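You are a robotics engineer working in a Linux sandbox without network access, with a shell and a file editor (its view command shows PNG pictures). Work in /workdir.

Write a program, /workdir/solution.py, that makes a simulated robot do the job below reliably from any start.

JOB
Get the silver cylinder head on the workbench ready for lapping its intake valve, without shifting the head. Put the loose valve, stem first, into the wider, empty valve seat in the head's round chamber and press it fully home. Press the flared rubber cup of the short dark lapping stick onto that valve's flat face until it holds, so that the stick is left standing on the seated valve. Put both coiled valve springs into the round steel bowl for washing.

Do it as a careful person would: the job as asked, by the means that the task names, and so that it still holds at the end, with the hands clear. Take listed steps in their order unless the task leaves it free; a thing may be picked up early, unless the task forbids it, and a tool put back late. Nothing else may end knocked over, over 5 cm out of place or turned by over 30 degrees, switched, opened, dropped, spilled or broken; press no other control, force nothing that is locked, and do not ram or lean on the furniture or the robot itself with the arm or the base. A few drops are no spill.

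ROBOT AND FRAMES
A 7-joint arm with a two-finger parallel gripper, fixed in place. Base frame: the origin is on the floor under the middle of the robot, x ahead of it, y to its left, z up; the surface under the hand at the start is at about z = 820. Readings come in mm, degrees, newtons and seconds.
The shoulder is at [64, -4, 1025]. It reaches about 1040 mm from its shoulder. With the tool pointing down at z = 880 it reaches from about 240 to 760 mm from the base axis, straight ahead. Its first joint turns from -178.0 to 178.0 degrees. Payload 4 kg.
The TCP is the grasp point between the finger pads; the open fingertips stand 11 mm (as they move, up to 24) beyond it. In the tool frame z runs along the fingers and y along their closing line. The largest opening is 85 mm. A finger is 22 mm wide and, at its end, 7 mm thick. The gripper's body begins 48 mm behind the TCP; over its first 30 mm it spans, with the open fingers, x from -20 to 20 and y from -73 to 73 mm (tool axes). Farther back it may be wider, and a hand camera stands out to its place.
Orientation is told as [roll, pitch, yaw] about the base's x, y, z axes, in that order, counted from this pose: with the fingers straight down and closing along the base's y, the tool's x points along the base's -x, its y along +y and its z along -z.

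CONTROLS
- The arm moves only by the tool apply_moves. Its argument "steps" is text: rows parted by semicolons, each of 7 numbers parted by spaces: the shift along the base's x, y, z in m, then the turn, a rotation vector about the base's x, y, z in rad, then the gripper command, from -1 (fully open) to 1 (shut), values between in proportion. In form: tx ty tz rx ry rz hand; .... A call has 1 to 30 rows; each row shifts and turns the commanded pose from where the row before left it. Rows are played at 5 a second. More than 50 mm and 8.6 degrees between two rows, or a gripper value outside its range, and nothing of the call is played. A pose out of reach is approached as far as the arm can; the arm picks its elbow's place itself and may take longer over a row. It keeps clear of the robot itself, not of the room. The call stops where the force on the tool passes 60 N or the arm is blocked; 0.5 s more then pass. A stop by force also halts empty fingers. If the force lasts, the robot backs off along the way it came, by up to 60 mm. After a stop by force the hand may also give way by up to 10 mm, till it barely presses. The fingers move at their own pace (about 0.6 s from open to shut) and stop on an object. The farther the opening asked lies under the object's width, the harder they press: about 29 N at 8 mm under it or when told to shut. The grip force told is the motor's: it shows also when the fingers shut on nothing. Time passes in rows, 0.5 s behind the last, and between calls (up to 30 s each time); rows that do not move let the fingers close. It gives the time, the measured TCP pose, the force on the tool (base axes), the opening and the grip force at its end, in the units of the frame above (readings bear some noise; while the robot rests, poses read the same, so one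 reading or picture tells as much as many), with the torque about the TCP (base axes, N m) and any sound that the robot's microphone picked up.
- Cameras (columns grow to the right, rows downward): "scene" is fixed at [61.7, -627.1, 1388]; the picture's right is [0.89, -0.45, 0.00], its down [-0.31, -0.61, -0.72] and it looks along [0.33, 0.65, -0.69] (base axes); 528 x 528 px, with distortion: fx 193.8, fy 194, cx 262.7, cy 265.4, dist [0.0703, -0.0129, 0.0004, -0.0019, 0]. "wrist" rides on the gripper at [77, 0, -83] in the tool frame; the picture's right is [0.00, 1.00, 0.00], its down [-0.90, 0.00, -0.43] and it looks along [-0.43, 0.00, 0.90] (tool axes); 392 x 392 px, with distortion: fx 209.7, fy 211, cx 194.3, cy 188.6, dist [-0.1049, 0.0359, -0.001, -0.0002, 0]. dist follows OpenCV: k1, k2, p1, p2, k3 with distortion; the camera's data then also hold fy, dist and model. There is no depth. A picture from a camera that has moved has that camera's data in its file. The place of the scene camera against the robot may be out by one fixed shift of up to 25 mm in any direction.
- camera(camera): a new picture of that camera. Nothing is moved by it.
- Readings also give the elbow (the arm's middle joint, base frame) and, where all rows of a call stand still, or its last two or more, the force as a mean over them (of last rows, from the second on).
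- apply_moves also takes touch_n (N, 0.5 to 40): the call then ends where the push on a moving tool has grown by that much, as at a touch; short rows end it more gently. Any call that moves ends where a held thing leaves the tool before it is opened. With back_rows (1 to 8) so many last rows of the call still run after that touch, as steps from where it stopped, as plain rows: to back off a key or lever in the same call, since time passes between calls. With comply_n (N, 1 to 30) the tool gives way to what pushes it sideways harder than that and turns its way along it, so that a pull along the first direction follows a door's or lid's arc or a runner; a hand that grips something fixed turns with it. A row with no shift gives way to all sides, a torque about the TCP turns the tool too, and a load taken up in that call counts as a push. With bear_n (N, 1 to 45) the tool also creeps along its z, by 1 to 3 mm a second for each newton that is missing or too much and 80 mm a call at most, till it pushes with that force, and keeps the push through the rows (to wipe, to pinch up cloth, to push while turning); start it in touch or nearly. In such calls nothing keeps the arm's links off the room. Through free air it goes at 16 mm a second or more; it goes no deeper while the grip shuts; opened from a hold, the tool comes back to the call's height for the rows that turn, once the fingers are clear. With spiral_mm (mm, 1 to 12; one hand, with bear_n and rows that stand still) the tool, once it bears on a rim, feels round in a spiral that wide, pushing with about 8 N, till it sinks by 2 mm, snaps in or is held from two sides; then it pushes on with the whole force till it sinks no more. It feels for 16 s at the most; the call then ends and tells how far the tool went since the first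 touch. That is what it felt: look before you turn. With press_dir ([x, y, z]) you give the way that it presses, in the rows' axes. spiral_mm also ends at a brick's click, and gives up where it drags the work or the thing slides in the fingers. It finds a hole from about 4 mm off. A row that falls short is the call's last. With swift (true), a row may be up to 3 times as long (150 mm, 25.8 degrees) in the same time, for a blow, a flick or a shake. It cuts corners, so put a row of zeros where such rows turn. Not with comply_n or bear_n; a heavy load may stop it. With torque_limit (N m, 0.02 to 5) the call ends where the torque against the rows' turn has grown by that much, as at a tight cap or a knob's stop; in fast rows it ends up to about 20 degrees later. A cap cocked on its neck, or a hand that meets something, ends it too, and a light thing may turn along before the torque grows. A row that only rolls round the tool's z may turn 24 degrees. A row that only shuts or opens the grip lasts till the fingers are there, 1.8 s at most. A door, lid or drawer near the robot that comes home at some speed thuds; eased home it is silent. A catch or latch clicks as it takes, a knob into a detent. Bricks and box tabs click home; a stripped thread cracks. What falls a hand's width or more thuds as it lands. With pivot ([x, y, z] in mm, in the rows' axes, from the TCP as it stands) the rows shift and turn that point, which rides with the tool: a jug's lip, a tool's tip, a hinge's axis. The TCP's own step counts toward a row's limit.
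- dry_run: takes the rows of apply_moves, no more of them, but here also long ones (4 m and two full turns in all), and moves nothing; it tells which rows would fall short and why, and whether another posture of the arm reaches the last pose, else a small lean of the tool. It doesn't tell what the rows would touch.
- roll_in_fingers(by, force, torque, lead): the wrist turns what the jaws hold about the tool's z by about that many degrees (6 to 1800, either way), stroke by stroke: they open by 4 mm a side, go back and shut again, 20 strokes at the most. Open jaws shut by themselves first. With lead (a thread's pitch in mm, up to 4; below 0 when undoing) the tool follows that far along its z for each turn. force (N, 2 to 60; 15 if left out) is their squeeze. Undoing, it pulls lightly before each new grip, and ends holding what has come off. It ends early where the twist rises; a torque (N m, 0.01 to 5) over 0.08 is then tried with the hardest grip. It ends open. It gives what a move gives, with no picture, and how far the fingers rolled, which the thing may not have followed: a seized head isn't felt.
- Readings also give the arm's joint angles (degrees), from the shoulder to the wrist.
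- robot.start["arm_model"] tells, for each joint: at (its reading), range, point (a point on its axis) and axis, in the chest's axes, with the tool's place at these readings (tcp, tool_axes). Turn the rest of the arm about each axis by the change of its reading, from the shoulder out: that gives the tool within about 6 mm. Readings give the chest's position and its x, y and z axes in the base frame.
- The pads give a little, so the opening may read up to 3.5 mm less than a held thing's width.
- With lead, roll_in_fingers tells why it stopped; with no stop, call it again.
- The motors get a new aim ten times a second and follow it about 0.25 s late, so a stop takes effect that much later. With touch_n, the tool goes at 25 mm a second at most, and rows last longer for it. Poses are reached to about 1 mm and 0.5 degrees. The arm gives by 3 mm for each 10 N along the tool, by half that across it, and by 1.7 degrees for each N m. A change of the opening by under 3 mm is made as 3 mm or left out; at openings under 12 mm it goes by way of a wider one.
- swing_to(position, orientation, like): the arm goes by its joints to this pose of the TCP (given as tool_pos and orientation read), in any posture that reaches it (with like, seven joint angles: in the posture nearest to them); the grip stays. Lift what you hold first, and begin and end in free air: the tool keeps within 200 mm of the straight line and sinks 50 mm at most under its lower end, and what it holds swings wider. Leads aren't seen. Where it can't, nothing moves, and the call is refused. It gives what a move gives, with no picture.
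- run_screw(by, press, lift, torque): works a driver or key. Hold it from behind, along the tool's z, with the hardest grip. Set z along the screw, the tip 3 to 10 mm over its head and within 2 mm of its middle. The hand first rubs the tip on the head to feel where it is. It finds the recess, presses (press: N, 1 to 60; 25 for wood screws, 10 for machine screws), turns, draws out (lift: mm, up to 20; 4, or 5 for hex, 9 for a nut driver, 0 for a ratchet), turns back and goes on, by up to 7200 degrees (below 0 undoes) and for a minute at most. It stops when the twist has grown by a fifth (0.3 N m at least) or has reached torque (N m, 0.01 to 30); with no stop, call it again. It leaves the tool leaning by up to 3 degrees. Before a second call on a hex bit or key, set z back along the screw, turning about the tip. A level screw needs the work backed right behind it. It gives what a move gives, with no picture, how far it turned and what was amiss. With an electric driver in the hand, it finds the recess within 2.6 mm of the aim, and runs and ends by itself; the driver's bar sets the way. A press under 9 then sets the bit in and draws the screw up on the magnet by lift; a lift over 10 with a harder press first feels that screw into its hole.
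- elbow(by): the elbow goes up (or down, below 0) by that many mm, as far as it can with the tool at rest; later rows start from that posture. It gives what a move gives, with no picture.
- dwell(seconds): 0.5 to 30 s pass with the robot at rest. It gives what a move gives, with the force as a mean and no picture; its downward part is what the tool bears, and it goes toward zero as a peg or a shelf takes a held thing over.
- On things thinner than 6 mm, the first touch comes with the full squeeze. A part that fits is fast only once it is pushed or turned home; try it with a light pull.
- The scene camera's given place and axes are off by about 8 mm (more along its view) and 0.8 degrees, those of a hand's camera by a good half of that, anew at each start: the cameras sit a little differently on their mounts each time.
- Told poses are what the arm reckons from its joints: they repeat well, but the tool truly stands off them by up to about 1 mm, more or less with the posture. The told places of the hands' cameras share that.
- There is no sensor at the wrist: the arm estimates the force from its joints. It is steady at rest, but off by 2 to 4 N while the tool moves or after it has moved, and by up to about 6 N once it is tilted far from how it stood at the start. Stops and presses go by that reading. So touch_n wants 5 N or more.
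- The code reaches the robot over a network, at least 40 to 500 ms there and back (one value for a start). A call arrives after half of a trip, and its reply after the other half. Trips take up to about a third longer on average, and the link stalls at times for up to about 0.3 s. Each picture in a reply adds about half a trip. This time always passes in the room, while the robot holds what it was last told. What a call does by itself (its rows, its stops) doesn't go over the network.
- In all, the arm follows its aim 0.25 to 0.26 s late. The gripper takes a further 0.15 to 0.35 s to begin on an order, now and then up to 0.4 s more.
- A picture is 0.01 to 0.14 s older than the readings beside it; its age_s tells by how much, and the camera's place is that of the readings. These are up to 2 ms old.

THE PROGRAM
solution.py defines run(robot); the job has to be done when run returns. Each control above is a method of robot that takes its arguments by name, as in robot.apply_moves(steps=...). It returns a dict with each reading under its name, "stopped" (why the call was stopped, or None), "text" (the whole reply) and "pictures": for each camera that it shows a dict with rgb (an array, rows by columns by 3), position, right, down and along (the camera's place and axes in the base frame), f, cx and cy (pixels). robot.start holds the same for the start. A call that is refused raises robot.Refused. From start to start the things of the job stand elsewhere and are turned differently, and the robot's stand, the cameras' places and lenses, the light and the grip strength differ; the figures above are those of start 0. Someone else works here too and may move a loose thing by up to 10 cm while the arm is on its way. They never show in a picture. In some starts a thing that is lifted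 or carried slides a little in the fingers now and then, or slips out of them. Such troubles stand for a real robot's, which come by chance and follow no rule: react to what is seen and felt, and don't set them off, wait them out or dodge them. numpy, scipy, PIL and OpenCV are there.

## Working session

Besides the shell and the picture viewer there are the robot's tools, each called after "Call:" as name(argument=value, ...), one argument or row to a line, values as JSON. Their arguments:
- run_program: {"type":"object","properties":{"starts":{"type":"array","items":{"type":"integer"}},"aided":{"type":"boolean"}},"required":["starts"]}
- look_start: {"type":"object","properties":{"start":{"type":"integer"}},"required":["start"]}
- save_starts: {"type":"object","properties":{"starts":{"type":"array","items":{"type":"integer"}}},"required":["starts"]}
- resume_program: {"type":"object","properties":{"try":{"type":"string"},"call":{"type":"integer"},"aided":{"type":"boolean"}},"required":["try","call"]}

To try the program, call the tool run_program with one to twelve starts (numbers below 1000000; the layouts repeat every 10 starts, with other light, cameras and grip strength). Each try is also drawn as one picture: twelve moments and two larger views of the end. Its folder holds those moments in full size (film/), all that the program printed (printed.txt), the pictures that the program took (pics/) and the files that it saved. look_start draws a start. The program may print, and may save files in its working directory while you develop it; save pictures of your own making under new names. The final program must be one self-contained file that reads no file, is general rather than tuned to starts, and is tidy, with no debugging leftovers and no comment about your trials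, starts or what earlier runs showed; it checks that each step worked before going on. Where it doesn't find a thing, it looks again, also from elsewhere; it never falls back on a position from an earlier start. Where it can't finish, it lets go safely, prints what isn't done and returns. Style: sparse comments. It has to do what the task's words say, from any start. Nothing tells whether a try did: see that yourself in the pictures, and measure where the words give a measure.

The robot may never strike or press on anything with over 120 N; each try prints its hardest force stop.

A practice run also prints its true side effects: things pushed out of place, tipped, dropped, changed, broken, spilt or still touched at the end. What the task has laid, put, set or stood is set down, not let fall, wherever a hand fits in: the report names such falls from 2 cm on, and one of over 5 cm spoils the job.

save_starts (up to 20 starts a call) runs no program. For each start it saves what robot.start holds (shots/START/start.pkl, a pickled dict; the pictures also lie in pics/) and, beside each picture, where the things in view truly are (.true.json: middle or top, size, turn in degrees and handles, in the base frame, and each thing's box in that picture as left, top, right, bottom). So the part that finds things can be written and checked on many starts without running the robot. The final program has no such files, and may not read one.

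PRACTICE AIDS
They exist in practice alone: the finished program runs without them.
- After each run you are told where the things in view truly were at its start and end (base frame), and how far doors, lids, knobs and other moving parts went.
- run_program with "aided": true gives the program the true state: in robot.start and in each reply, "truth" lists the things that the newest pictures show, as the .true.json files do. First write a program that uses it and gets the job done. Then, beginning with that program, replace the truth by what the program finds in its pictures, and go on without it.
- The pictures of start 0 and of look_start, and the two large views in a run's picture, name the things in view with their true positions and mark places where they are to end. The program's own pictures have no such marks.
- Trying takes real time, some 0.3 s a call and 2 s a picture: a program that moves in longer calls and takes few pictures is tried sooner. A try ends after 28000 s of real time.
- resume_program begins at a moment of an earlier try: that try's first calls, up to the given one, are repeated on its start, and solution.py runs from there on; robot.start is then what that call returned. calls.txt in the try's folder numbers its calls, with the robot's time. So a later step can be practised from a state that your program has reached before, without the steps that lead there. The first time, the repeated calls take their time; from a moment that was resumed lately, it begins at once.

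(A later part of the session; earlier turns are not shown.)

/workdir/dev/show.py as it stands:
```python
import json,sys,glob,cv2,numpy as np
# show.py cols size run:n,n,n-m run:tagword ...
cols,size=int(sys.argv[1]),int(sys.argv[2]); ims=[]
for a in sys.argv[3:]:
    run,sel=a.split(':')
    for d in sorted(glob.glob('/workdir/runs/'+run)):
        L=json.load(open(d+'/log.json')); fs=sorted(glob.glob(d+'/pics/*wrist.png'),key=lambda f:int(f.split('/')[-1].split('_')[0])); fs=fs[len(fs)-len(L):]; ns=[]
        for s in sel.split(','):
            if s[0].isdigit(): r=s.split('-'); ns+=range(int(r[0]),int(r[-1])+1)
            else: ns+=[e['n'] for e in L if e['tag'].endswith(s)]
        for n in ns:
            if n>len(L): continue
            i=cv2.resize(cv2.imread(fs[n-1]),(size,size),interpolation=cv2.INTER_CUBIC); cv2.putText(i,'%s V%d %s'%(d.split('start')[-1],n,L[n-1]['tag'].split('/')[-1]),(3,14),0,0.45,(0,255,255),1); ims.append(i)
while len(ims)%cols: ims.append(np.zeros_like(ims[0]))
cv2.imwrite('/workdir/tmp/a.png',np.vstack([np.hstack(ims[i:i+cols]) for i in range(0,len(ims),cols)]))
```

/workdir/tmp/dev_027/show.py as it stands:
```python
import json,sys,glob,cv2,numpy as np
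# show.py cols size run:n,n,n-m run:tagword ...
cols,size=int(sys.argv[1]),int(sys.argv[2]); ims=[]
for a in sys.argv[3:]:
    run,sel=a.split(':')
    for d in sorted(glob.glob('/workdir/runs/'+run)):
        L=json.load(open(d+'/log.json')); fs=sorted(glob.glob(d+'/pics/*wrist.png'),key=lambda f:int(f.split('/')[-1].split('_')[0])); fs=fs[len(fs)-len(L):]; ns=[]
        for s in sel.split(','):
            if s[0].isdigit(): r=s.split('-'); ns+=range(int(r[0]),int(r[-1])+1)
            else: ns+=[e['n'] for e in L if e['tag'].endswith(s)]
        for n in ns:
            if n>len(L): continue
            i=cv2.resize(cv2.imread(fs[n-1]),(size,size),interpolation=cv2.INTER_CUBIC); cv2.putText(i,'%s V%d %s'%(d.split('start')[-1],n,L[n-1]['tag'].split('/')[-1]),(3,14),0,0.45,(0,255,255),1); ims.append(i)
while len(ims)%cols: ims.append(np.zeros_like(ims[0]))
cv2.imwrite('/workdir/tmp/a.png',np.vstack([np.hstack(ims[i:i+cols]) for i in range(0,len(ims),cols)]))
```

```bash
cd /workdir; for r in 173 219; do echo == $r; grep -n "FORCED DROP stick" -A22 runs/030_start$r/trace.txt | grep -v "unwound\|find_tray\|candidates" | cut -c1-170; done; echo == 173 later;  grep -n "nudge" runs/030_start173/trace.txt | head -2 | cut -c1-150; echo == 216; grep -n "FORCED DROP spring" -A50 runs/030_start216/trace.txt | grep -v "unwound\|find_tray\|bowl_in" | cut -c1-250; echo == 217; grep -n "did not get" -B6 runs/030_start217/trace.txt | cut -c1-250
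```

```text
== 173
124: 393.8   FORCED DROP stick [715.20, 336.60, 990.10]
125- 400.2 PRINT stand_stick: the stick slipped out of the fingers
126- 400.2 unwind [ 18.2  51.2 -26.6  44.2  23.9  68.1  -9.5] [372.10, 96.10, 1290.00] [715.2 336.6 990.1]
128- 405.3 stand_stick
129- 405.3  fetch stick
130- 405.3   inspect stick [715.2 336.6 990.1]
132- 414.3    = inspect -> [<stick/L2 [ 745.9  363.8  827.4 -135.9] 0.38 err[-0.1  0.8 -0.6]>]
133- 414.3   grasp <stick/L2 [ 745.9  363.8  827.4 -135.9] 0.38 err[-0.1  0.8 -0.6]>
134- 424.0    fit [V43] <stick/L2 [ 746.6  362.9  827.4 -136.2] 0.00 err[ 0.6 -0.1 -0.6]>
135- 426.0     = grip 32.00 -> None 31.60 [759.8 377.8 897.6] R(44,25.1)
136- 429.9     = feel [761.37 377.13 850.38] R(44,25.0) 8 5 -> False [761.5 377.3 850. ] [-0.50, -1.00, -0.80]
137- 433.1     = grip 0 -> None 12.00 [761.9 377.3 847.1] R(44,25.4)
138- 434.6    !! [761.70, 377.20, 886.20] [-1.60, 0.00, -1.90] 0.00 [stopped in row 5: the held thing left the tool; the commanded pose is now the measured one]
139- 434.6 PRINT stand_stick: the stick slipped out of the fingers
140- 434.6 unwind [  29.1   59.8   12.9   43.5  -24.    54.8 -150.7] [381.00, 173.00, 1235.10] [761.7 377.2 886.2]
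142- 445.6 stand_stick
143- 445.6  fetch stick
144- 445.6   inspect stick [761.7 377.2 886.2]
146- 454.9    = inspect -> [<stick/L2 [ 746.7  364.1  827.4 -135. ] 0.38 err[ 0.7  1.1 -0.6]>]
== 219
90: 324.3   FORCED DROP stick [708.60, 300.40, 986.90]
91- 330.4 PRINT stand_stick: the stick slipped out of the fingers
92- 330.4 unwind [ 15.7  57.  -37.6  33.   33.   83.8 -10.2] [400.00, 89.10, 1257.10] [708.6 300.4 986.9]
94- 335.8 stand_stick
95- 335.8  fetch stick
96- 335.8   inspect stick [708.6 300.4 986.9]
98- 344.0    inspect stick [674.41 364.72 827.25] False
100- 354.9     = inspect -> [<stick/L2 [674.2 364.4 827.2 -60.8] 0.36 err[ 1.2  1.4 -0.8]>]
101- 354.9    = inspect -> [<stick/L2 [674.2 364.4 827.2 -60.8] 0.36 err[ 1.2  1.4 -0.8]>]
102- 354.9   grasp <stick/L2 [674.2 364.4 827.2 -60.8] 0.36 err[ 1.2  1.4 -0.8]>
103- 354.9   unwind [ 70.7  27.5  24.9  88.   32.1  45.1 -73.4] [131.00, 183.00, 1397.00] [ 543.   373.3 1044. ]
105- 363.0   grasp <stick/L2 [674.2 364.4 827.2 -60.8] 0.36 err[ 1.2  1.4 -0.8]>
106- 363.0   nudge <stick/L2 [674.2 364.4 827.2 -60.8] 0.36 err[ 1.2  1.4 -0.8]>
107- 363.0 PRINT stand_stick: no clear way there
108- 363.0 unwind [ 23.7   7.9 -15.9  89.4   2.9  64.9  -1.5] [113.10, 17.10, 1441.80] [ 425.4  280.5 1109.9]
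110- 365.2 stand_stick
111- 365.2  fetch stick
112- 365.2   inspect stick [708.6 300.4 986.9]
== 173 later
171: 520.2   nudge <stick/L2 [673.8 299.4 827.4  45.8] 0.07 err[-0.2  0.4 -0.6]>
187: 552.3   nudge <stick/L2 [673.7 299.3 827.4  45.9] 0.07 err[-0.3  0.3 -0.6]>
== 216
151: 516.2   FORCED DROP spring [369.20, -373.00, 929.20]
152- 523.4 PRINT wash_springs: the spring slipped out of the fingers
153- 523.4 unwind [ 80.2 -57.3  87.9 103.7  66.6  76.5 -49.8] [11.90, -347.00, 1258.00] [ 369.2 -373.   929.2]
155- 532.2 wash_springs
156- 532.2  look_into_bowl
158- 538.8    = candidates spring [V54, V55] [ 332.74 -169.58  878.71   -0.  ] -> [<spring/S [ 462.  -331.2  837.7    0. ] -0.09 err[92.  40.8 -0.3]>, <spring/L0 [ 311.8 -230.1  830.   159.2] -0.12 err[-58.2 141.9  -8. ]>, <spring/L0 [ 278.  -137.1  
159- 538.8   = look_into_bowl -> []
160- 538.8  fetch spring
161- 538.8   inspect spring [ 369.2 -373.   929.2]
163- 548.6     = candidates spring [V56, V57] [ 369.2  -373.    839.71] -> [<spring/S [ 378.5 -535.6  839.7    0. ] 0.46 err[ 0.5 -0.6 -0.3]>, <spring/S [ 364.  -371.6  837.7    0. ] -0.15 err[-6.   0.4 -0.3]>, <spring/S [ 369.2 -520.2  839.7    0. ]
164- 548.6    inspect spring [ 378.49 -535.56  839.71] False
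166- 560.6      = candidates spring [V58, V59] [ 378.49 -535.56  839.71] -> [<spring/S [ 378.2 -535.5  839.7    0. ] 0.42 err[ 0.2 -0.5 -0.3]>, <spring/S [ 367.3 -374.7  837.7    0. ] -0.12 err[-2.7 -2.7 -0.3]>, <spring/S [ 256.3 -633.7  837.7    0. 
167- 560.6     = inspect -> [<spring/S [ 378.2 -535.5  839.7    0. ] 0.42 err[ 0.2 -0.5 -0.3]>]
168- 560.6    = inspect -> [<spring/S [ 378.2 -535.5  839.7    0. ] 0.42 err[ 0.2 -0.5 -0.3]>]
169- 560.6   grasp <spring/S [ 378.2 -535.5  839.7    0. ] 0.42 err[ 0.2 -0.5 -0.3]>
170- 572.3    fit [V60] <spring/S [ 378.9 -535.4  839.7    0. ] 0.31 err[ 0.9 -0.4 -0.3]>
171- 573.9     = grip 40.50 -> None 40.50 [ 376.3 -535.5  910.6] R(165,-12.0)
172- 577.5     = feel [ 376.45 -534.82  862.39] R(166,-12.0) 8 5 -> False [ 375.8 -534.7  862.7] [-0.90, 1.30, 1.90]
173- 580.5     = grip 0 -> None 21.20 [ 376.6 -535.4  859.5] R(166,-12.0)
174- 582.5    = grasp -> True
175- 582.5  lower_into_bowl
176- 586.9    = rough_bowls [V61] 0.15 [ 332.74 -169.58  878.71   -0.  ] -> [[ 332.74 -169.58  878.71    0.  ]]
177- 586.9   set_down [ 349.07 -178.92  861.5 ] R(148,-12.0) 32.20
178- 590.5     = feel [ 349.07 -178.92  869.5 ] R(148,-12.0) 7 5 -> False [ 348.4 -178.4  869.6] [-1.30, 1.10, 1.30]
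179- 593.1     = feel [ 349.07 -178.92  858.5 ] R(148,-12.0) 5 1.20 -> True [ 349.8 -179.3  861.2] [-1.90, 0.60, 1.10]
180- 594.9     = grip 32.20 -> None 32.00 [ 349.8 -179.3  861.2] R(148,-12.2)
181- 596.7  look_into_bowl
183- 602.7    = candidates spring [V62, V63] [ 332.97 -169.58  878.71   -0.  ] -> [<spring/S [ 348.5 -180.6  841.7    0. ] 0.19 err[-2.5 -0.6 -0.3]>, <spring/S [ 462.2 -330.7  837.7    0. ] -0.10 err[92.2 41.3 -0.3]>, <spring/L0 [ 320.3 -232.7  830. 
184- 602.7   = look_into_bowl -> [<spring/S [ 348.5 -180.6  841.7    0. ] 0.19 err[-2.5 -0.6 -0.3]>]
185- 602.7  fetch spring
186- 602.7   inspect spring [ 378.23 -535.48  839.71]
188- 613.2     = candidates spring [V64, V65] [ 378.23 -535.48  839.71] -> [<spring/S [ 367.3 -375.   837.7    0. ] -0.11 err[-2.7 -3.  -0.3]>, <spring/S [ 255.5 -633.9  837.7    0. ] -0.15 err[-114.5 -261.9   -0.3]>, <spring/S [ 307.3 -428.5  837.7 
189- 613.2    = inspect -> []
190- 643.4   on_head spring [V66, V67, V68, V69, V70, V71]
191- 643.4    = on_head -> []
192- 643.4    = candidates spring [V66, V67, V68, V69, V70, V71] -> [<spring/S [ 351.2 -180.7  841.7    0. ] 0.32 err[ 0.2 -0.7 -0.3]>, <spring/S [ 369.5 -372.5  837.7    0. ] -0.01 err[-0.5 -0.5 -0.3]>, <spring/S [ 339.7 -163.   841.7    0. ] -0.09 
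193- 643.4   inspect spring [ 369.51 -372.54  837.71]
194- 643.4    unwind [ 69.   88.8 133.5 131.6 -71.3  66.6  15.4] [226.10, 387.00, 1029.00] [ 455.4  -84.2 1005.3]
197- 672.9     = candidates spring [V73, V74] [ 369.51 -372.54  839.71] -> [<spring/S [ 361.6 -371.6  837.7    0. ] -0.22 err[-8.4  0.4 -0.3]>, <spring/L0 [ 366.2 -410.   832.     6.4] -0.28 err[ -3.8 -38.   -6. ]>, <spring/L0 [ 315.  -512.   830.   
198- 672.9    = inspect -> []
199- 672.9    = candidates spring [V1, V2, V3, V4, V5, V10] -> [<spring/S [ 390.6 -571.1  839.7    0. ] 0.32 err[  20.6 -199.1    1.7]>, <spring/S [ 378.5 -535.8  839.7    0. ] 0.29 err[   8.5 -163.8    1.7]>, <spring/S [ 117.3 -235.4  837.7    0. ] 
200- 672.9   inspect spring [ 390.55 -571.06  839.71]
== 217
37- 156.7     = grip 45.00 -> None 44.80 [ 487.8 -367.4  897.7] R(-72,-26.8)
38- 160.7     = feel [ 486.56 -367.11  851.33] R(-72,-27.0) 8 5 -> False [ 486.5 -366.8  850.4] [-0.60, 0.10, -0.20]
39- 166.9     = grip 0 -> None 24.80 [ 487.1 -366.8  848.2] R(-71,-27.1)
40- 169.1    = grasp -> True
41- 169.1  line_up [ -0.58 -13.13 -32.  ]
42- 171.7   !! [486.50, -365.70, 967.30] [0.60, 0.20, -1.20] 24.80 [out of reach, approached as far as the arm can: row 3 (row 3: joint 6 at its end (1 is at the shoulder); short]
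43: 175.3 PRINT seat_valve: the arm did not get where it was sent
```

```bash
cd /workdir; for r in 211 212; do echo == $r; grep -n "FORCED DROP" -A34 runs/030_start$r/trace.txt | grep -v "unwound\|find_tray\|refit\|seat_is" | cut -c1-215 | head -26; done
```

```text
== 211
40: 149.8   FORCED DROP valve [608.70, 179.10, 955.50]
41- 157.2 PRINT seat_valve: the valve slipped out of the fingers
42- 157.2 unwind [ 11.1  51.4  -7.2  45.   -3.   95.5 -35.9] [383.00, 57.90, 1288.00] [608.7 179.1 955.4]
44- 162.9 seat_valve
47- 166.6  fetch valve
48- 166.6   inspect valve [608.7 179.1 955.4]
49- 176.4     = candidates valve [V20, V21] [608.7  179.1  839.87] -> [<valve/S [764.3 299.7 853.9   0. ] -0.12 err[319.3   6.7  26.9]>, <valve/L-8 [662.3  39.1 829.3 -37.2] -0.14 err[ 217.3 -253.9    2.3]>, <valve/
50- 176.4    = inspect -> []
51- 208.5   on_head valve [V22, V23, V24, V25, V26, V27]
52- 208.5    = on_head -> []
53- 208.5    = candidates valve [V22, V23, V24, V25, V26, V27] -> [<valve/L-8 [446.  292.7 827.3 -86.1] -0.04 err[ 1.  -0.3  0.3]>, <valve/L-8 [ 408.7 -324.2  827.3  -47.6] -0.15 err[ -36.3 -617.2    0.3]>, <valve/S
54- 208.5   inspect valve [445.96 292.69 827.3 ]
55- 229.6     = candidates valve [V28, V29] [445.96 292.69 839.87] -> [<valve/L-8 [420.6 337.9 827.3 136.5] -0.07 err[-24.4  44.9   0.3]>, <valve/L-8 [319.7 459.7 827.3 114.6] -0.09 err[-125.3  166.7    0.3]>, <valv
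56- 229.6    = inspect -> []
57- 229.6    = candidates valve [V1, V2, V3, V4, V9, V10] -> [<valve/L-8 [688.2 189.3 827.3  23.9] 0.37 err[ 243.2 -103.7    0.3]>, <valve/L-8 [ 448.8 -170.5  827.3  -39.7] -0.05 err[   3.8 -463.5    0.3]>, <valve/L
58- 229.6   inspect valve [688.24 189.35 827.3 ]
59- 250.0     = candidates valve [V30, V31] [688.24 189.35 839.87] -> [<valve/S [765.8 299.9 853.9   0. ] -0.07 err[320.8   6.9  26.9]>, <valve/L-8 [ 630.9   75.6  827.3 -133.8] -0.20 err[ 185.9 -217.4    0.3]>, <va
60- 250.0    = inspect -> []
61- 250.0   inspect valve [ 448.83 -170.54  827.3 ]
62- 263.5     = candidates valve [V32, V33] [ 448.83 -170.54  839.87] -> [<valve/L-8 [ 355.9 -307.7  827.3  -42.7] -0.06 err[ -89.1 -600.7    0.3]>, <valve/L-8 [ 297.3 -211.8  827.3  -38.8] -0.20 err[-147.7 -504.8  
63- 263.5    = inspect -> []
64- 279.6    = sweep 460 -18 [40, 13, -14, -41] -> [V34, V35, V36]
65- 279.6    = candidates valve [V34, V35, V36] -> [<valve/L-8 [ 411.  -270.9  827.3  -42.8] 0.27 err[ -34.  -563.9    0.3]>, <valve/L-8 [ 475.8 -322.1  827.3  146.1] -0.06 err[  30.8 -615.1    0.3]>, <valve/S [ 375
66- 279.6   inspect valve [ 411.01 -270.86  827.3 ]
67- 298.4     = candidates valve [V37, V38] [ 411.01 -270.86  839.87] -> [<valve/L-8 [ 271.1 -259.   827.3  -38.5] -0.17 err[-173.9 -552.     0.3]>, <valve/L-8 [ 320.  -378.6  827.3  -41.5] -0.20 err[-125.  -671.6  
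68- 298.4    = inspect -> []
== 212
24: 106.4   FORCED DROP valve [583.10, 210.50, 990.90]
25- 114.8 PRINT seat_valve: the valve slipped out of the fingers
26- 114.8 unwind [-10.3  50.3 -35.3  57.7  -9.5  85.1 -78.4] [375.00, -64.00, 1296.00] [583.1 210.5 990.9]
28- 121.2 seat_valve
31- 125.0  fetch valve
32- 125.0   inspect valve [583.1 210.5 990.9]
33- 134.1     = candidates valve [V16, V17] [583.1  210.5  839.88] -> [<valve/L-8 [581.8 209.  827.3 171.1] 0.32 err[-1.2  1.  -0.7]>, <valve/S [760.9 300.5 853.9   0. ] -0.14 err[177.9  92.5  25.9]>, <valve/L-8 [65
34- 134.1    = inspect -> [<valve/L-8 [581.8 209.  827.3 171.1] 0.32 err[-1.2  1.  -0.7]>]
35- 134.1   grasp <valve/L-8 [581.8 209.  827.3 171.1] 0.32 err[-1.2  1.  -0.7]>
36- 134.1   unwind [ 21.7  30.4  -8.7  67.   12.6  77.5 -58.7] [259.00, 74.20, 1387.80] [ 573.4  210.9 1044.5]
38- 141.8   grasp <valve/L-8 [581.8 209.  827.3 171.1] 0.32 err[-1.2  1.  -0.7]>
39- 141.8   nudge <valve/L-8 [581.8 209.  827.3 171.1] 0.32 err[-1.2  1.  -0.7]>
40- 153.6     = feel [630.93 219.52 850.2 ] R(-69,-25.0) 8 5 -> False [630.6 219.5 850.1] [0.40, -1.30, 1.80]
41- 156.9     = feel [598.43 163.22 850.2 ] R(-69,-25.0) 9 5 -> False [598.1 164.2 850.3] [3.70, -0.40, 0.40]
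42- 158.7   inspect valve [548.92 153.69 827.41]
43- 169.2     = candidates valve [V18, V19] [548.92 153.69 839.88] -> [<valve/L-8 [555.4 199.8 827.3 164.2] 0.30 err[-0.6  0.8  0.3]>, <valve/S [673.1  -6.6 855.9   0. ] -0.11 err[ 117.1 -205.6   28.9]>, <valve/L-8 
44- 169.2    = inspect -> [<valve/L-8 [555.4 199.8 827.3 164.2] 0.30 err[-0.6  0.8  0.3]>]
45- 169.2   grasp <valve/L-8 [555.4 199.8 827.3 164.2] 0.30 err[-0.6  0.8  0.3]>
46- 169.2   unwind [ 16.2  23.2  -9.9  78.7  12.6  73.2 -60.4] [220.00, 41.10, 1412.00] [ 539.2  155.2 1044.2]
48- 176.3   grasp <valve/L-8 [555.4 199.8 827.3 164.2] 0.30 err[-0.6  0.8  0.3]>
49- 176.3   nudge <valve/L-8 [555.4 199.8 827.3 164.2] 0.30 err[-0.6  0.8  0.3]>
50- 187.0     = feel [609.85 181.29 850.2 ] R(-99,-25.0) 8 5 -> False [609.8 181.5 850.1] [1.90, -1.00, 1.40]
51- 190.4     = feel [544.85 181.29 850.2 ] R(-99,-25.0) 9 5 -> False [544.7 181.  851.2] [0.80, -0.90, 1.20]
52- 192.1   inspect valve [490.3  199.55 828.31]
53- 200.6     = candidates valve [V20, V21] [490.3  199.55 839.88] -> [<valve/L-8 [ 438.3   50.8  827.3 -149. ] -0.18 err[ -67.7 -157.2    0.3]>, <valve/L-8 [ 639.4   65.9  829.3 -133. ] -0.20 err[ 133.4 -142.1    2
54- 200.6    = inspect -> []
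```

```bash
cd /workdir; python3 dev/show.py 4 392 030_start211:25,28,29 030_start212:16,18,20,21,25 030_start216:56,57,73,74 030_start219:35,36 030_start173:48,49; grep -n "!!" runs/030_start216/trace.txt | cut -c1-260; grep -n "did not get" -B4 runs/030_start216/trace.txt | cut -c1-200
```

```text
127: 448.9   !! [521.30, -191.90, 968.70] [0.00, 0.70, 1.90] 12.00 [heard: snap, stopped in row 10: the force on the tool changed by as much as was asked; the commanded pose now lies on the r]
226: 805.8    !! [546.30, 379.90, 1056.00] [-1.20, -0.10, 0.90] 85.20 [the wrist leant on something, up to 36 N, stops so far: 1, the hardest at 60 N, stopped in row 9: the force on the tool passed its limit at 60 N (the readings are from after the stop); the 
278:1021.2    !! [561.60, 384.50, 1046.60] [-0.60, 1.10, -0.40] 85.20 [the wrist leant on something, up to 30 N, stops so far: 2, the hardest at 60 N, stopped in row 15: the arm was blocked; the commanded pose is now the measured one]
223- 787.0   inspect spring [569.69 408.04 830.01]
224- 795.4    unwind [149.  -30.8 120.6  97.8 -11.8  40.2  63. ] [247.90, -96.00, 1389.00] [ 537.6  280.1 1044. ]
225- 803.4     unwound [ 13.6   8.4 -19.3  89.    3.6  65.3  -2.1]
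226- 805.8    !! [546.30, 379.90, 1056.00] [-1.20, -0.10, 0.90] 85.20 [the wrist leant on something, up to 36 N, stops so far: 1, the hardest at 60 N, stopped in row 9: the force on the tool passed it
227: 805.8 PRINT wash_springs: the arm did not get where it was sent
--
275-1000.7   inspect spring [574.01 407.83 830.01]
276-1000.7    unwind [111.5 -31.8 148.5  69.1  25.2  79.1 -66. ] [156.10, -196.80, 1384.00] [ 390.3 -441.1 1044.8]
277-1011.8     unwound [-57.5   8.7 -20.2  88.7   3.8  65.   -3.1]
278-1021.2    !! [561.60, 384.50, 1046.60] [-0.60, 1.10, -0.40] 85.20 [the wrist leant on something, up to 30 N, stops so far: 2, the hardest at 60 N, stopped in row 15: the arm was blocked; the comma
279:1021.2 PRINT wash_springs: the arm did not get where it was sent
```

View /workdir/tmp/a.png

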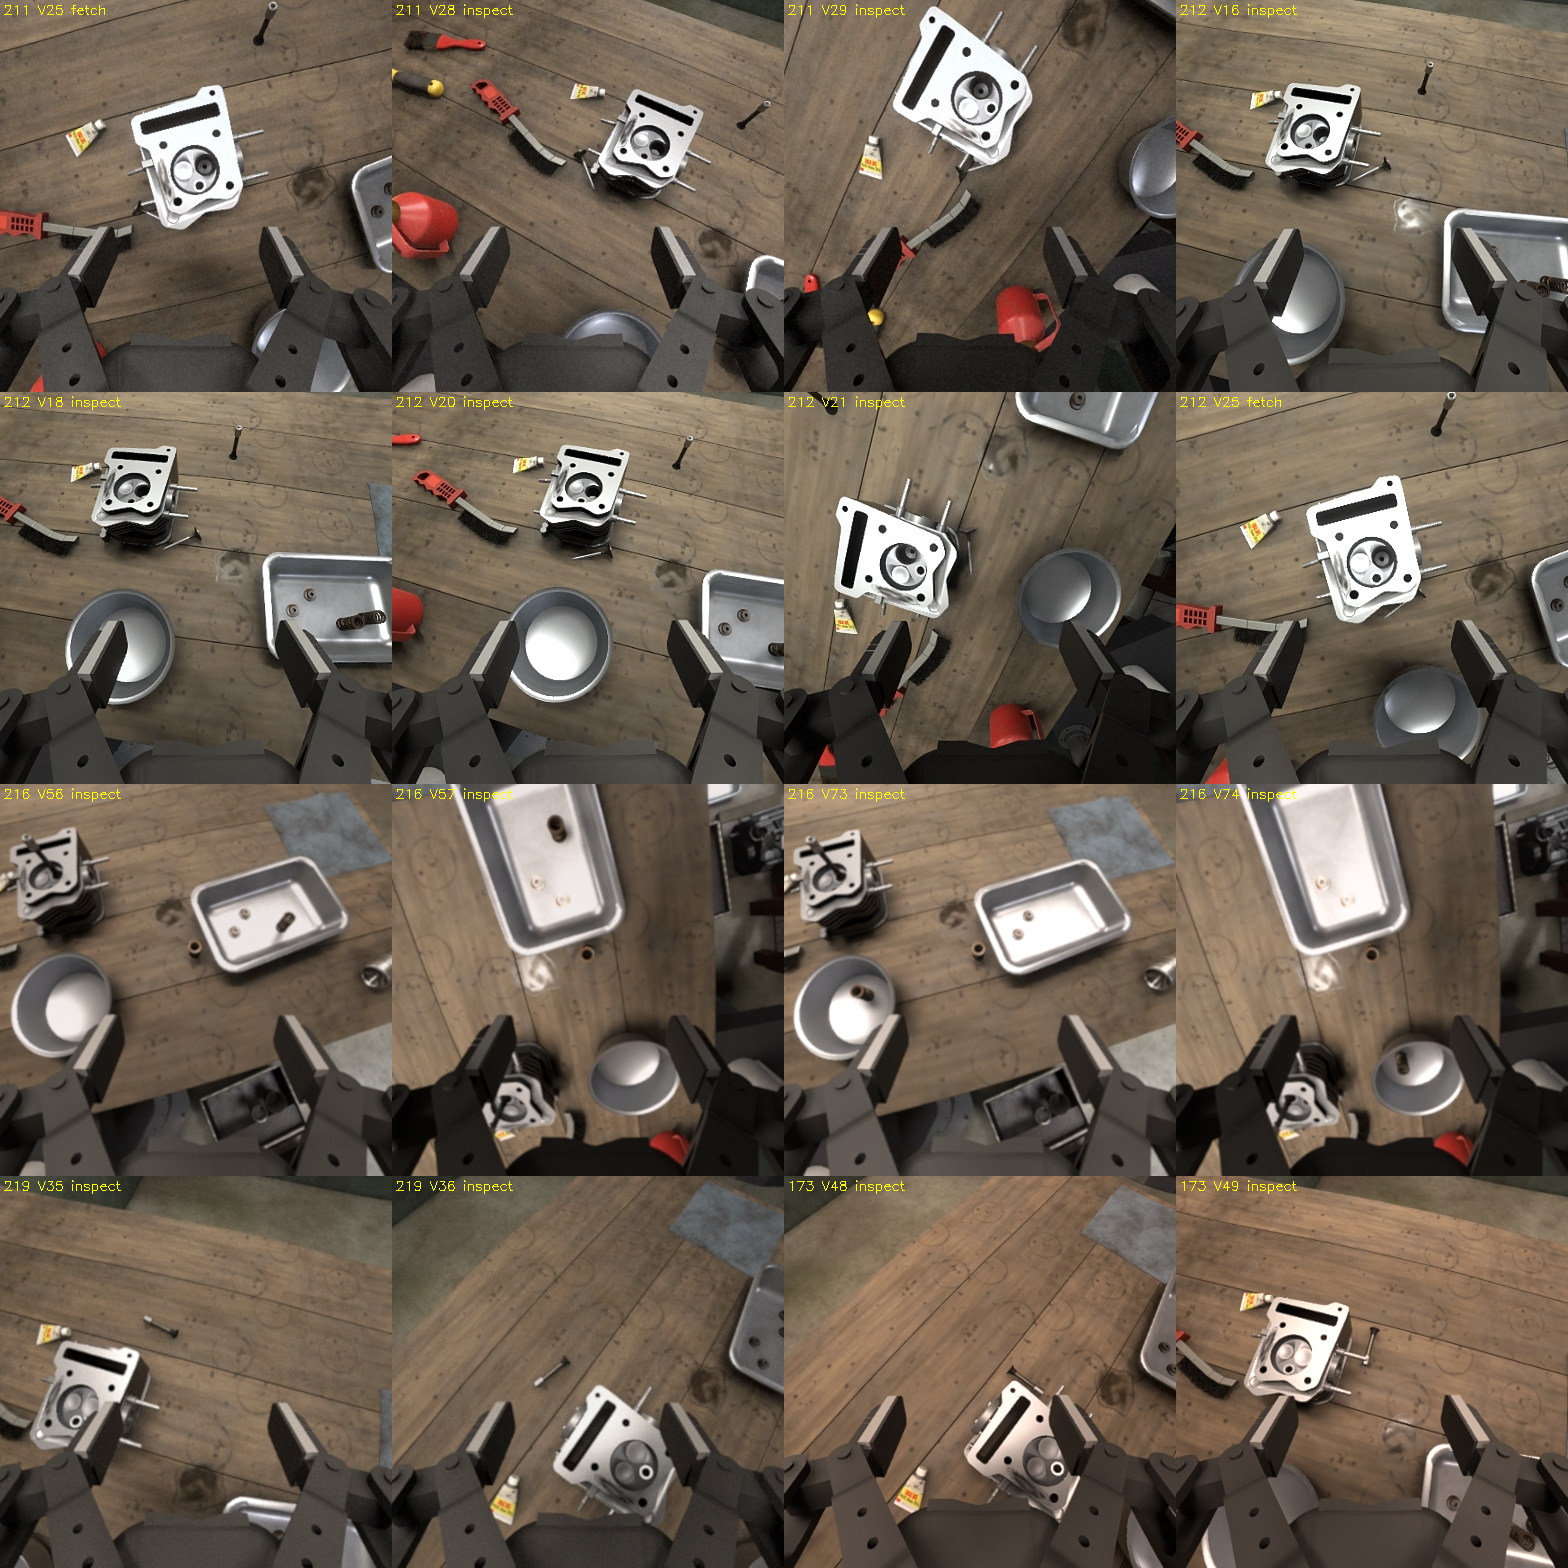

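```bash
cd /workdir; ls; ls dev; wc -l dev/p*.py; cat dev/p1_geometry.py
```

```text
dev
pics
runs
shots
solution.py
start0
tmp
base.py
build.sh
cands.py
collect.py
crop.py
cropset.py
cview.py
data.py
dbg.py
digest.py
edit.py
ex1.py
ex2.py
ex3.py
ex4.py
ex5.py
ex6.py
ex7.py
force.py
groups.py
held2.py
helds.py
logview.py
off.py
off2.py
off3.py
ondrop.py
p1_geometry.py
p2_vision.py
p3_motion.py
p4_job.py
sheet.py
show.py
tags.py
trace.py
v0.py
v0_old.py
  287 dev/p1_geometry.py
  312 dev/p2_vision.py
  189 dev/p3_motion.py
  586 dev/p4_job.py
 1374 total
"""Seats the intake valve, sticks the lapping stick onto it and puts both valve springs into the bowl.

Lengths are in mm and angles in degrees, in the robot's base frame unless said otherwise.
"""
import contextlib
import copy
import functools
import itertools
from collections import namedtuple

import cv2
import numpy as np
from scipy import fft, ndimage, optimize
from scipy.spatial.transform import Rotation as Rot

X, Y, Z = np.eye(3)
DOWN = np.diag([-1.0, 1.0, -1.0])
SHOULDER = np.array([64.0, -4.0, 1025.0])
BENCH_Z = 820.0
LOW, HIGH = 60.0, 205.0  # travelling heights over the bench: among the parts, and over cans and bottles
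STILL = np.zeros(6)


class Stuck(Exception):
    """A step cannot be done."""


class Dropped(Exception):
    """The held part has left the fingers."""

    def __init__(self, kind):
        super().__init__(f"the {kind} slipped out of the fingers")
        self.kind = kind


# ---------------------------------------------------------------- geometry

def unit(v):
    v = np.asarray(v, float)
    return v / np.maximum(np.linalg.norm(v, axis=-1, keepdims=True), 1e-9)


def apart(a, b):
    """Distance in plan."""
    return float(np.hypot(a[0] - b[0], a[1] - b[1]))


def wrap(angle):
    return (angle + 180) % 360 - 180


def turn(axis, angle):
    return cv2.Rodrigues(unit(axis) * np.radians(angle))[0]


def heading(yaw, pitch=0.0):
    a, b = np.broadcast_arrays(np.radians(yaw), np.radians(pitch))
    return np.stack([np.cos(a) * np.cos(b), np.sin(a) * np.cos(b), np.sin(b)], -1)


def bearing(v):
    return float(np.degrees(np.arctan2(v[1], v[0])))


def tool_axes(yaw, lean=0.0):
    """Fingers down and turned by yaw; a lean below 0 swings the fingertips toward the camera's side."""
    return turn(Z, yaw) @ turn(Y, -lean) @ DOWN


def yaw_of(R):
    return bearing(R[:, 1]) - 90


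def easy_yaw(p):
    """The yaw that leaves the wrist in the middle of its range, with the camera on the far side."""
    return bearing(p - SHOULDER) + 180


def within_reach(p, R):
    """The pose itself, or else drawn toward the robot till the wrist gets there."""
    wrist = p - 305 * R[:, 2] - SHOULDER
    excess = np.hypot(*wrist[:2]) - np.sqrt(max(725 ** 2 - wrist[2] ** 2, 0))
    return p - max(excess, 0) * unit(wrist * [1, 1, 0]), R


def transit(p0, R0, p1, R1):
    """Poses from one pose to another that do not wind up the wrist: it never circles the forearm's line."""
    y0, y1 = yaw_of(R0), yaw_of(R1)
    spin0, spin1 = wrap(y0 - easy_yaw(p0)), wrap(y1 - easy_yaw(p1))
    swing = spin1 - spin0 + wrap(easy_yaw(p1) - easy_yaw(p0))
    start, end = turn(Z, -y0) @ R0, turn(Z, -y1) @ R1
    tilt = Rot.from_matrix(end @ start.T).as_rotvec()
    bow = max(-25 - np.degrees(np.arcsin((start + end)[0, 2] / 2)), 0) * (spin0 * spin1 < -100)
    count = int(min(24, max(apart(p0, p1) / 30, (abs(swing) + bow) / 14, np.degrees(np.linalg.norm(tilt)) / 14))) + 2
    return [(p0 + t * (p1 - p0),
             turn(Z, y0 + t * swing) @ turn(Y, -bow * np.sin(np.pi * t)) @ cv2.Rodrigues(t * tilt)[0] @ start)
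            for t in np.linspace(0, 1, count)]


def cheapest(rated):
    return [option for _, option in sorted(rated, key=lambda pair: pair[0])]


def corners(x, y, z):
    return np.array(list(itertools.product(x, y, z)), float)


def to_base(pose, q):
    """Points of a level frame at pose = (x, y, z, yaw), in the base frame."""
    return pose[:3] + np.asarray(q, float) @ turn(Z, pose[3]).T


def to_local(pose, P):
    return (P - pose[:3]) @ turn(Z, pose[3])


def box_distance(q, low, high):
    d = np.maximum(np.subtract(low, q), q - high)
    return np.linalg.norm(np.maximum(d, 0), axis=-1) + np.minimum(d.max(-1), 0)


def line_distance(q, a, b):
    q, ab = q - a, np.subtract(b, a)
    return np.linalg.norm(q - np.clip(q @ ab / (ab @ ab), 0, 1)[..., None] * ab, axis=-1)


# ---------------------------------------------------------------- shapes

def ring(x, y, r, sign, step=2.0):
    """Edge points (x, y, nx, ny, sign) on a circle; sign 1 is brighter outside, -1 inside, 0 either."""
    n = heading(np.linspace(0, 360, max(12, int(2 * np.pi * r / step)), endpoint=False) + 0.1)[:, :2]
    return np.c_[(x, y) + r * n, n, np.full(len(n), sign)]


def side(a, b, sign, step=2.0):
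    """Edge points on a line; outside is to the right of the way from a to b."""
    a, b = np.array(a, float), np.array(b, float)
    p = np.linspace(a, b, max(2, int(np.linalg.norm(b - a) / step)))
    d = unit(b - a)
    return np.c_[p, np.tile([d[1], -d[0], sign], (len(p), 1))]


def rounded_box(a, b, r, sign):
    arcs = ring(0, 0, r, sign, 3.0)
    arcs[:, :2] += np.sign(arcs[:, :2]) * [a - r, b - r]
    return np.vstack([arcs] + [side((k * a, k * (r - b)), (k * a, k * (b - r)), sign, 3.0) for k in (1, -1)]
                     + [side((k * (a - r), k * b), (k * (r - a), k * b), sign, 3.0) for k in (1, -1)])


class Body:
    """A turned part. Its profile lists (distance from the top end, radius, edge sign from there on)."""

    def __init__(self, profile, face=None):
        self.s, self.r, signs = np.array(profile, float).T
        self.length, self.face = self.s[-1], face
        points = np.c_[self.s, self.r]
        normals = np.r_[[[-1, 0]], unit(np.diff(points, axis=0))[:, ::-1] * [-1, 1], [[1, 0]]]
        sides, rims = [], []
        for i, (p, before, n) in enumerate(zip(points, normals, normals[1:])):
            if before[0] * n[1] - before[1] * n[0] < -0.3:
                angles = np.linspace(0, 2 * np.pi, int(max(12, 4 * p[1])), endpoint=False) + 0.05
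                rims += [(*p, *unit(before + n), signs[i], a) for a in angles]
            if n[1] > 0.2:
                count = int(max(1, np.linalg.norm(points[i + 1] - p) / 1.5))
                sides += [(*(p + (points[i + 1] - p) * (k + 0.5) / count), *n, signs[i], hand)
                          for k in range(count) for hand in (-1, 1)]
        self.sides, self.rims = np.array(sides), np.array(rims)
        self.stations = np.linspace(0, self.length, 12)

    def radius(self, s):
        return np.interp(s, self.s, self.r)

    def rings(self, top, axis, stations):
        around = heading(np.arange(0, 360, 30))[:, :2] @ np.linalg.svd(axis[None])[2][1:]
        return top + stations[:, None, None] * axis + self.radius(stations)[:, None, None] * around

    def points(self, top, axis):
        return self.rings(top, axis, self.stations).reshape(-1, 3)

    def distance(self, top, axis, P):
        along = (P - top) @ axis
        out = np.linalg.norm(P - top - along[:, None] * axis, axis=1)
        return np.hypot(along[:, None] - self.stations, np.maximum(out[:, None] - self.radius(self.stations), 0)).min(1)

    def outline(self, top, axis, view):
        """Pixels, normals and edge signs of the outline; the sign is nan where it is hidden."""
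        eye = view.pose()[0]
        level = (eye - top) @ axis
        away = top + level * axis - eye
        s, r, ns, nr, sign, _ = np.r_[self.sides, self.rims].T
        k = len(self.sides)
        sin = (-ns[:k] * (s[:k] - level) / nr[:k] - r[:k]) / max(np.linalg.norm(away), 1e-3)
        keep = np.r_[np.abs(sin) < 0.95, np.ones(len(self.rims), bool)]
        sin = np.clip(sin, -1, 1)
        cos = np.r_[self.sides[:, 5] * np.sqrt(1 - sin ** 2), np.cos(self.rims[:, 5])]
        out = np.outer(cos, np.cross(axis, unit(away))) + np.outer(np.r_[sin, np.sin(self.rims[:, 5])], unit(away))
        P = top + s[:, None] * axis + r[:, None] * out
        ray = unit(P - eye)
        N = ns[:, None] * axis + nr[:, None] * out
        across = unit(np.cross(np.cross(axis, out[k:]), ray[k:]))
        N[k:] = across * np.sign((across * N[k:]).sum(1))[:, None]
        t = np.r_[-np.geomspace(0.6, 70, 20), np.geomspace(0.6, 70, 20)]
        q = (P + 0.2 * N - top)[:, None] + t[:, None] * ray[:, None]
        along = q @ axis
        keep &= ((q * q).sum(2) - along ** 2 >= np.interp(along, self.s, self.r, 0, 0) ** 2 - 1e-6).all(1)
        if self.face is not None and level < -5:
            rim = s == self.s[0]
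            N[rim] *= np.sign((N * out).sum(1))[rim, None]
            keep, sign = keep | rim, np.where(rim, self.face, sign)
        uv = view.project(P)
        return uv, unit(view.project(P + 0.3 * N) - uv), np.where(keep, sign, np.nan)

    def silhouette(self, top, axis, view):
        rims = view.project(self.rings(top, axis, self.s))
        mask = np.zeros(view.gray.shape, np.uint8)
        for pair in zip(rims, rims[1:]):
            cv2.fillConvexPoly(mask, cv2.convexHull(np.int32(8 * np.vstack(pair))), 255, cv2.LINE_AA, 3)
        return mask / 255

    def footprint(self):
        """The outline from above when it lies along x, centred."""
        s, r, ns, nr, sign, hand = self.sides.T
        ends = [side((0, self.r[0] - 1), (0, 1 - self.r[0]), sign[0], 1.5),
                side((self.length, 1 - self.r[-1]), (self.length, self.r[-1] - 1), sign[-1], 1.5)]
        return np.vstack([np.c_[s, r * hand, ns, nr * hand, sign]] + ends) - [self.length / 2, 0, 0, 0, 0]


# The head's frame lies on its top face, with x toward the chain slot.
HEAD = np.vstack([ring(29.28, -32.58, 4.18, 1), ring(-29.52, -32.66, 4.16, 1), ring(31.19, 27.22, 4.16, 1),
                  ring(-32.62, 27.13, 4.57, 1), ring(74.11, -39.49, 2.75, 1), ring(-3.71, 0.28, 26.98, 1),
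                  side((62.69, -38), (62.56, 42), 1), side((47.57, 42), (47.7, -38), 1),
                  side((51.5, -41.96), (59, -41.96), 1), side((59, 46.66), (51.5, 46.66), 1),
                  side((74.17, -14), (70.73, 48), -1), side((62, 56.48), (44, 56.48), -1),
                  side((81.88, -46), (83.13, -32), -1)])
HEAD_HEIGHT = 90.0
HEAD_BOXES = [((-64, -57, -90), (86, 60, 0)), ((-31, 60, -62), (29, 85, -19)), ((-19, -62, -46), (18, -50, -9)),
              ((-29, -91, -32), (-20, -50, -23)), ((19, -91, -32), (28, -50, -23))]
GUIDE = np.array([-0.58, -13.13, -32.0])
SEAT = np.array([-0.58, -13.13, -8.5])
EXHAUST = np.array([-0.5, 13.0, -8.5])
BARE_PATCH = np.array([36.0, -3.0, 0.0])

BOWL_RIM, BOWL_FLOOR, BOWL_HEIGHT = ring(0, 0, 72.5, -1, 3.0), ring(0, 0, 55.5, -1, 3.0), 59.0
TRAY, TRAY_HEIGHT = np.r_[rounded_box(119.8, 79.8, 31, -1), rounded_box(109.5, 69.5, 21, 1)], 44.0

TULIP = [(0, 12.4, 1), (1.2, 12.4, 1), (3.2, 10.3, 1), (4.2, 7.5, 1), (5.5, 5, 1), (7.5, 3.6, 1), (10, 3, 1), (13, 2.5, 1)]
STEM = [(61.8, 2.5, 1), (63, 2, 1), (64.2, 2, 1), (65.2, 2.5, 1), (67.1, 2.5, 1), (67.8, 1.9, 1)]
SOCKET = [(1.2, 5.8, 1), (15.3, 5.8, 1), (15.4, 3.7, 1)]
CUP = [(54.9, 3.7, 1), (55, 4.7, 1), (62.5, 5.9, 1), (64, 7.2, 1), (65.2, 8.9, 1), (66, 8.9, 1)]
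SPRING = Body([(0, 9.7, 1), (36, 9.7, 1)])
HELD_BODIES = {"valve": Body(TULIP + STEM, face=0), "stick": Body(SOCKET + CUP, face=0), "spring": SPRING}
WIDTHS = {"valve": 25.0, "stick": 12.0, "spring": 20.5}

# How a part can rest: its looks then, the height of its top end, its pitch, where along it to grip,
# and the score that shadows and other things can reach.
Rest = namedtuple("Rest", "kind body rise pitch grip doubt")
RESTS = [Rest("valve", Body(TULIP + [(18.4, 2.5, 1), (18.5, 1.9, -1), (68, 1.8, -1)]), 12.4, -8.4, 0.7, 0.42),
         Rest("valve", Body([(0, 2.4, 0)] + [(68 - s, r, 1) for s, r, _ in TULIP[::-1]], face=-1), 68, -90, None, 0.5),
         Rest("stick", Body(SOCKET + CUP, face=-1), 66, -90, 10, 0.42),
         Rest("stick", Body([(1.2, 3.4, -1), (15.3, 3.4, -1), (15.4, 1.9, 0), (54.9, 1.9, 1)] + CUP[1:]), 5.8, 2.7, 8.3, 0.46),
         Rest("spring", SPRING, 36, -90, 10, 0.48),
         Rest("spring", SPRING, 10.3, 0, 18, 0.58)]


def fingertip(gap):
    return float(np.interp(gap, [0, 25, 45, 65, 85], [23.8, 23.6, 21.7, 17.8, 11.3]))


def finger_parts(gap):
    """Convex parts of both fingers, in the tool frame."""
    g, t = gap / 2, fingertip(gap)
    base = corners((-15, 15), (g, g + 25), (t - 59, t - 40))
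    parts = [np.r_[corners((-11, 11), (g, g + 7.5), (t,)), corners((-11, 11), (g, g + 13), (t - 40,))], base,
             np.r_[base, corners((-19, 19), (8, 60 + gap / 6.5), (-95, -65))]]
    return parts + [p * [1, -1, 1] for p in parts]


@functools.lru_cache(None)
def hand_points(gap):
    """Points all over the hand, its camera and the wrist, in the tool frame."""
    wrist = np.vstack([44 * heading(np.arange(0, 360, 45)) + z * Z for z in (-100, -350)])
    parts = finger_parts(gap) + [wrist, corners((30, 98), (-18, 18), (-117, -85)),
                                 corners((-53, -30), (-18, 18), (-115, -82)), corners((0, 75), (-45, 45), (-180, -145))]
    points = np.vstack(parts + [np.linspace(a, b, 2 + int(np.linalg.norm(a - b) / 5))
                                for part in parts for a, b in itertools.combinations(part, 2)])
    cell = np.select([points[:, 2:] > -18, points[:, 2:] > -125], [4.0, 11.0], 30.0)
    return points[np.unique(np.c_[np.round(points / cell), cell], axis=0, return_index=True)[1]]
```

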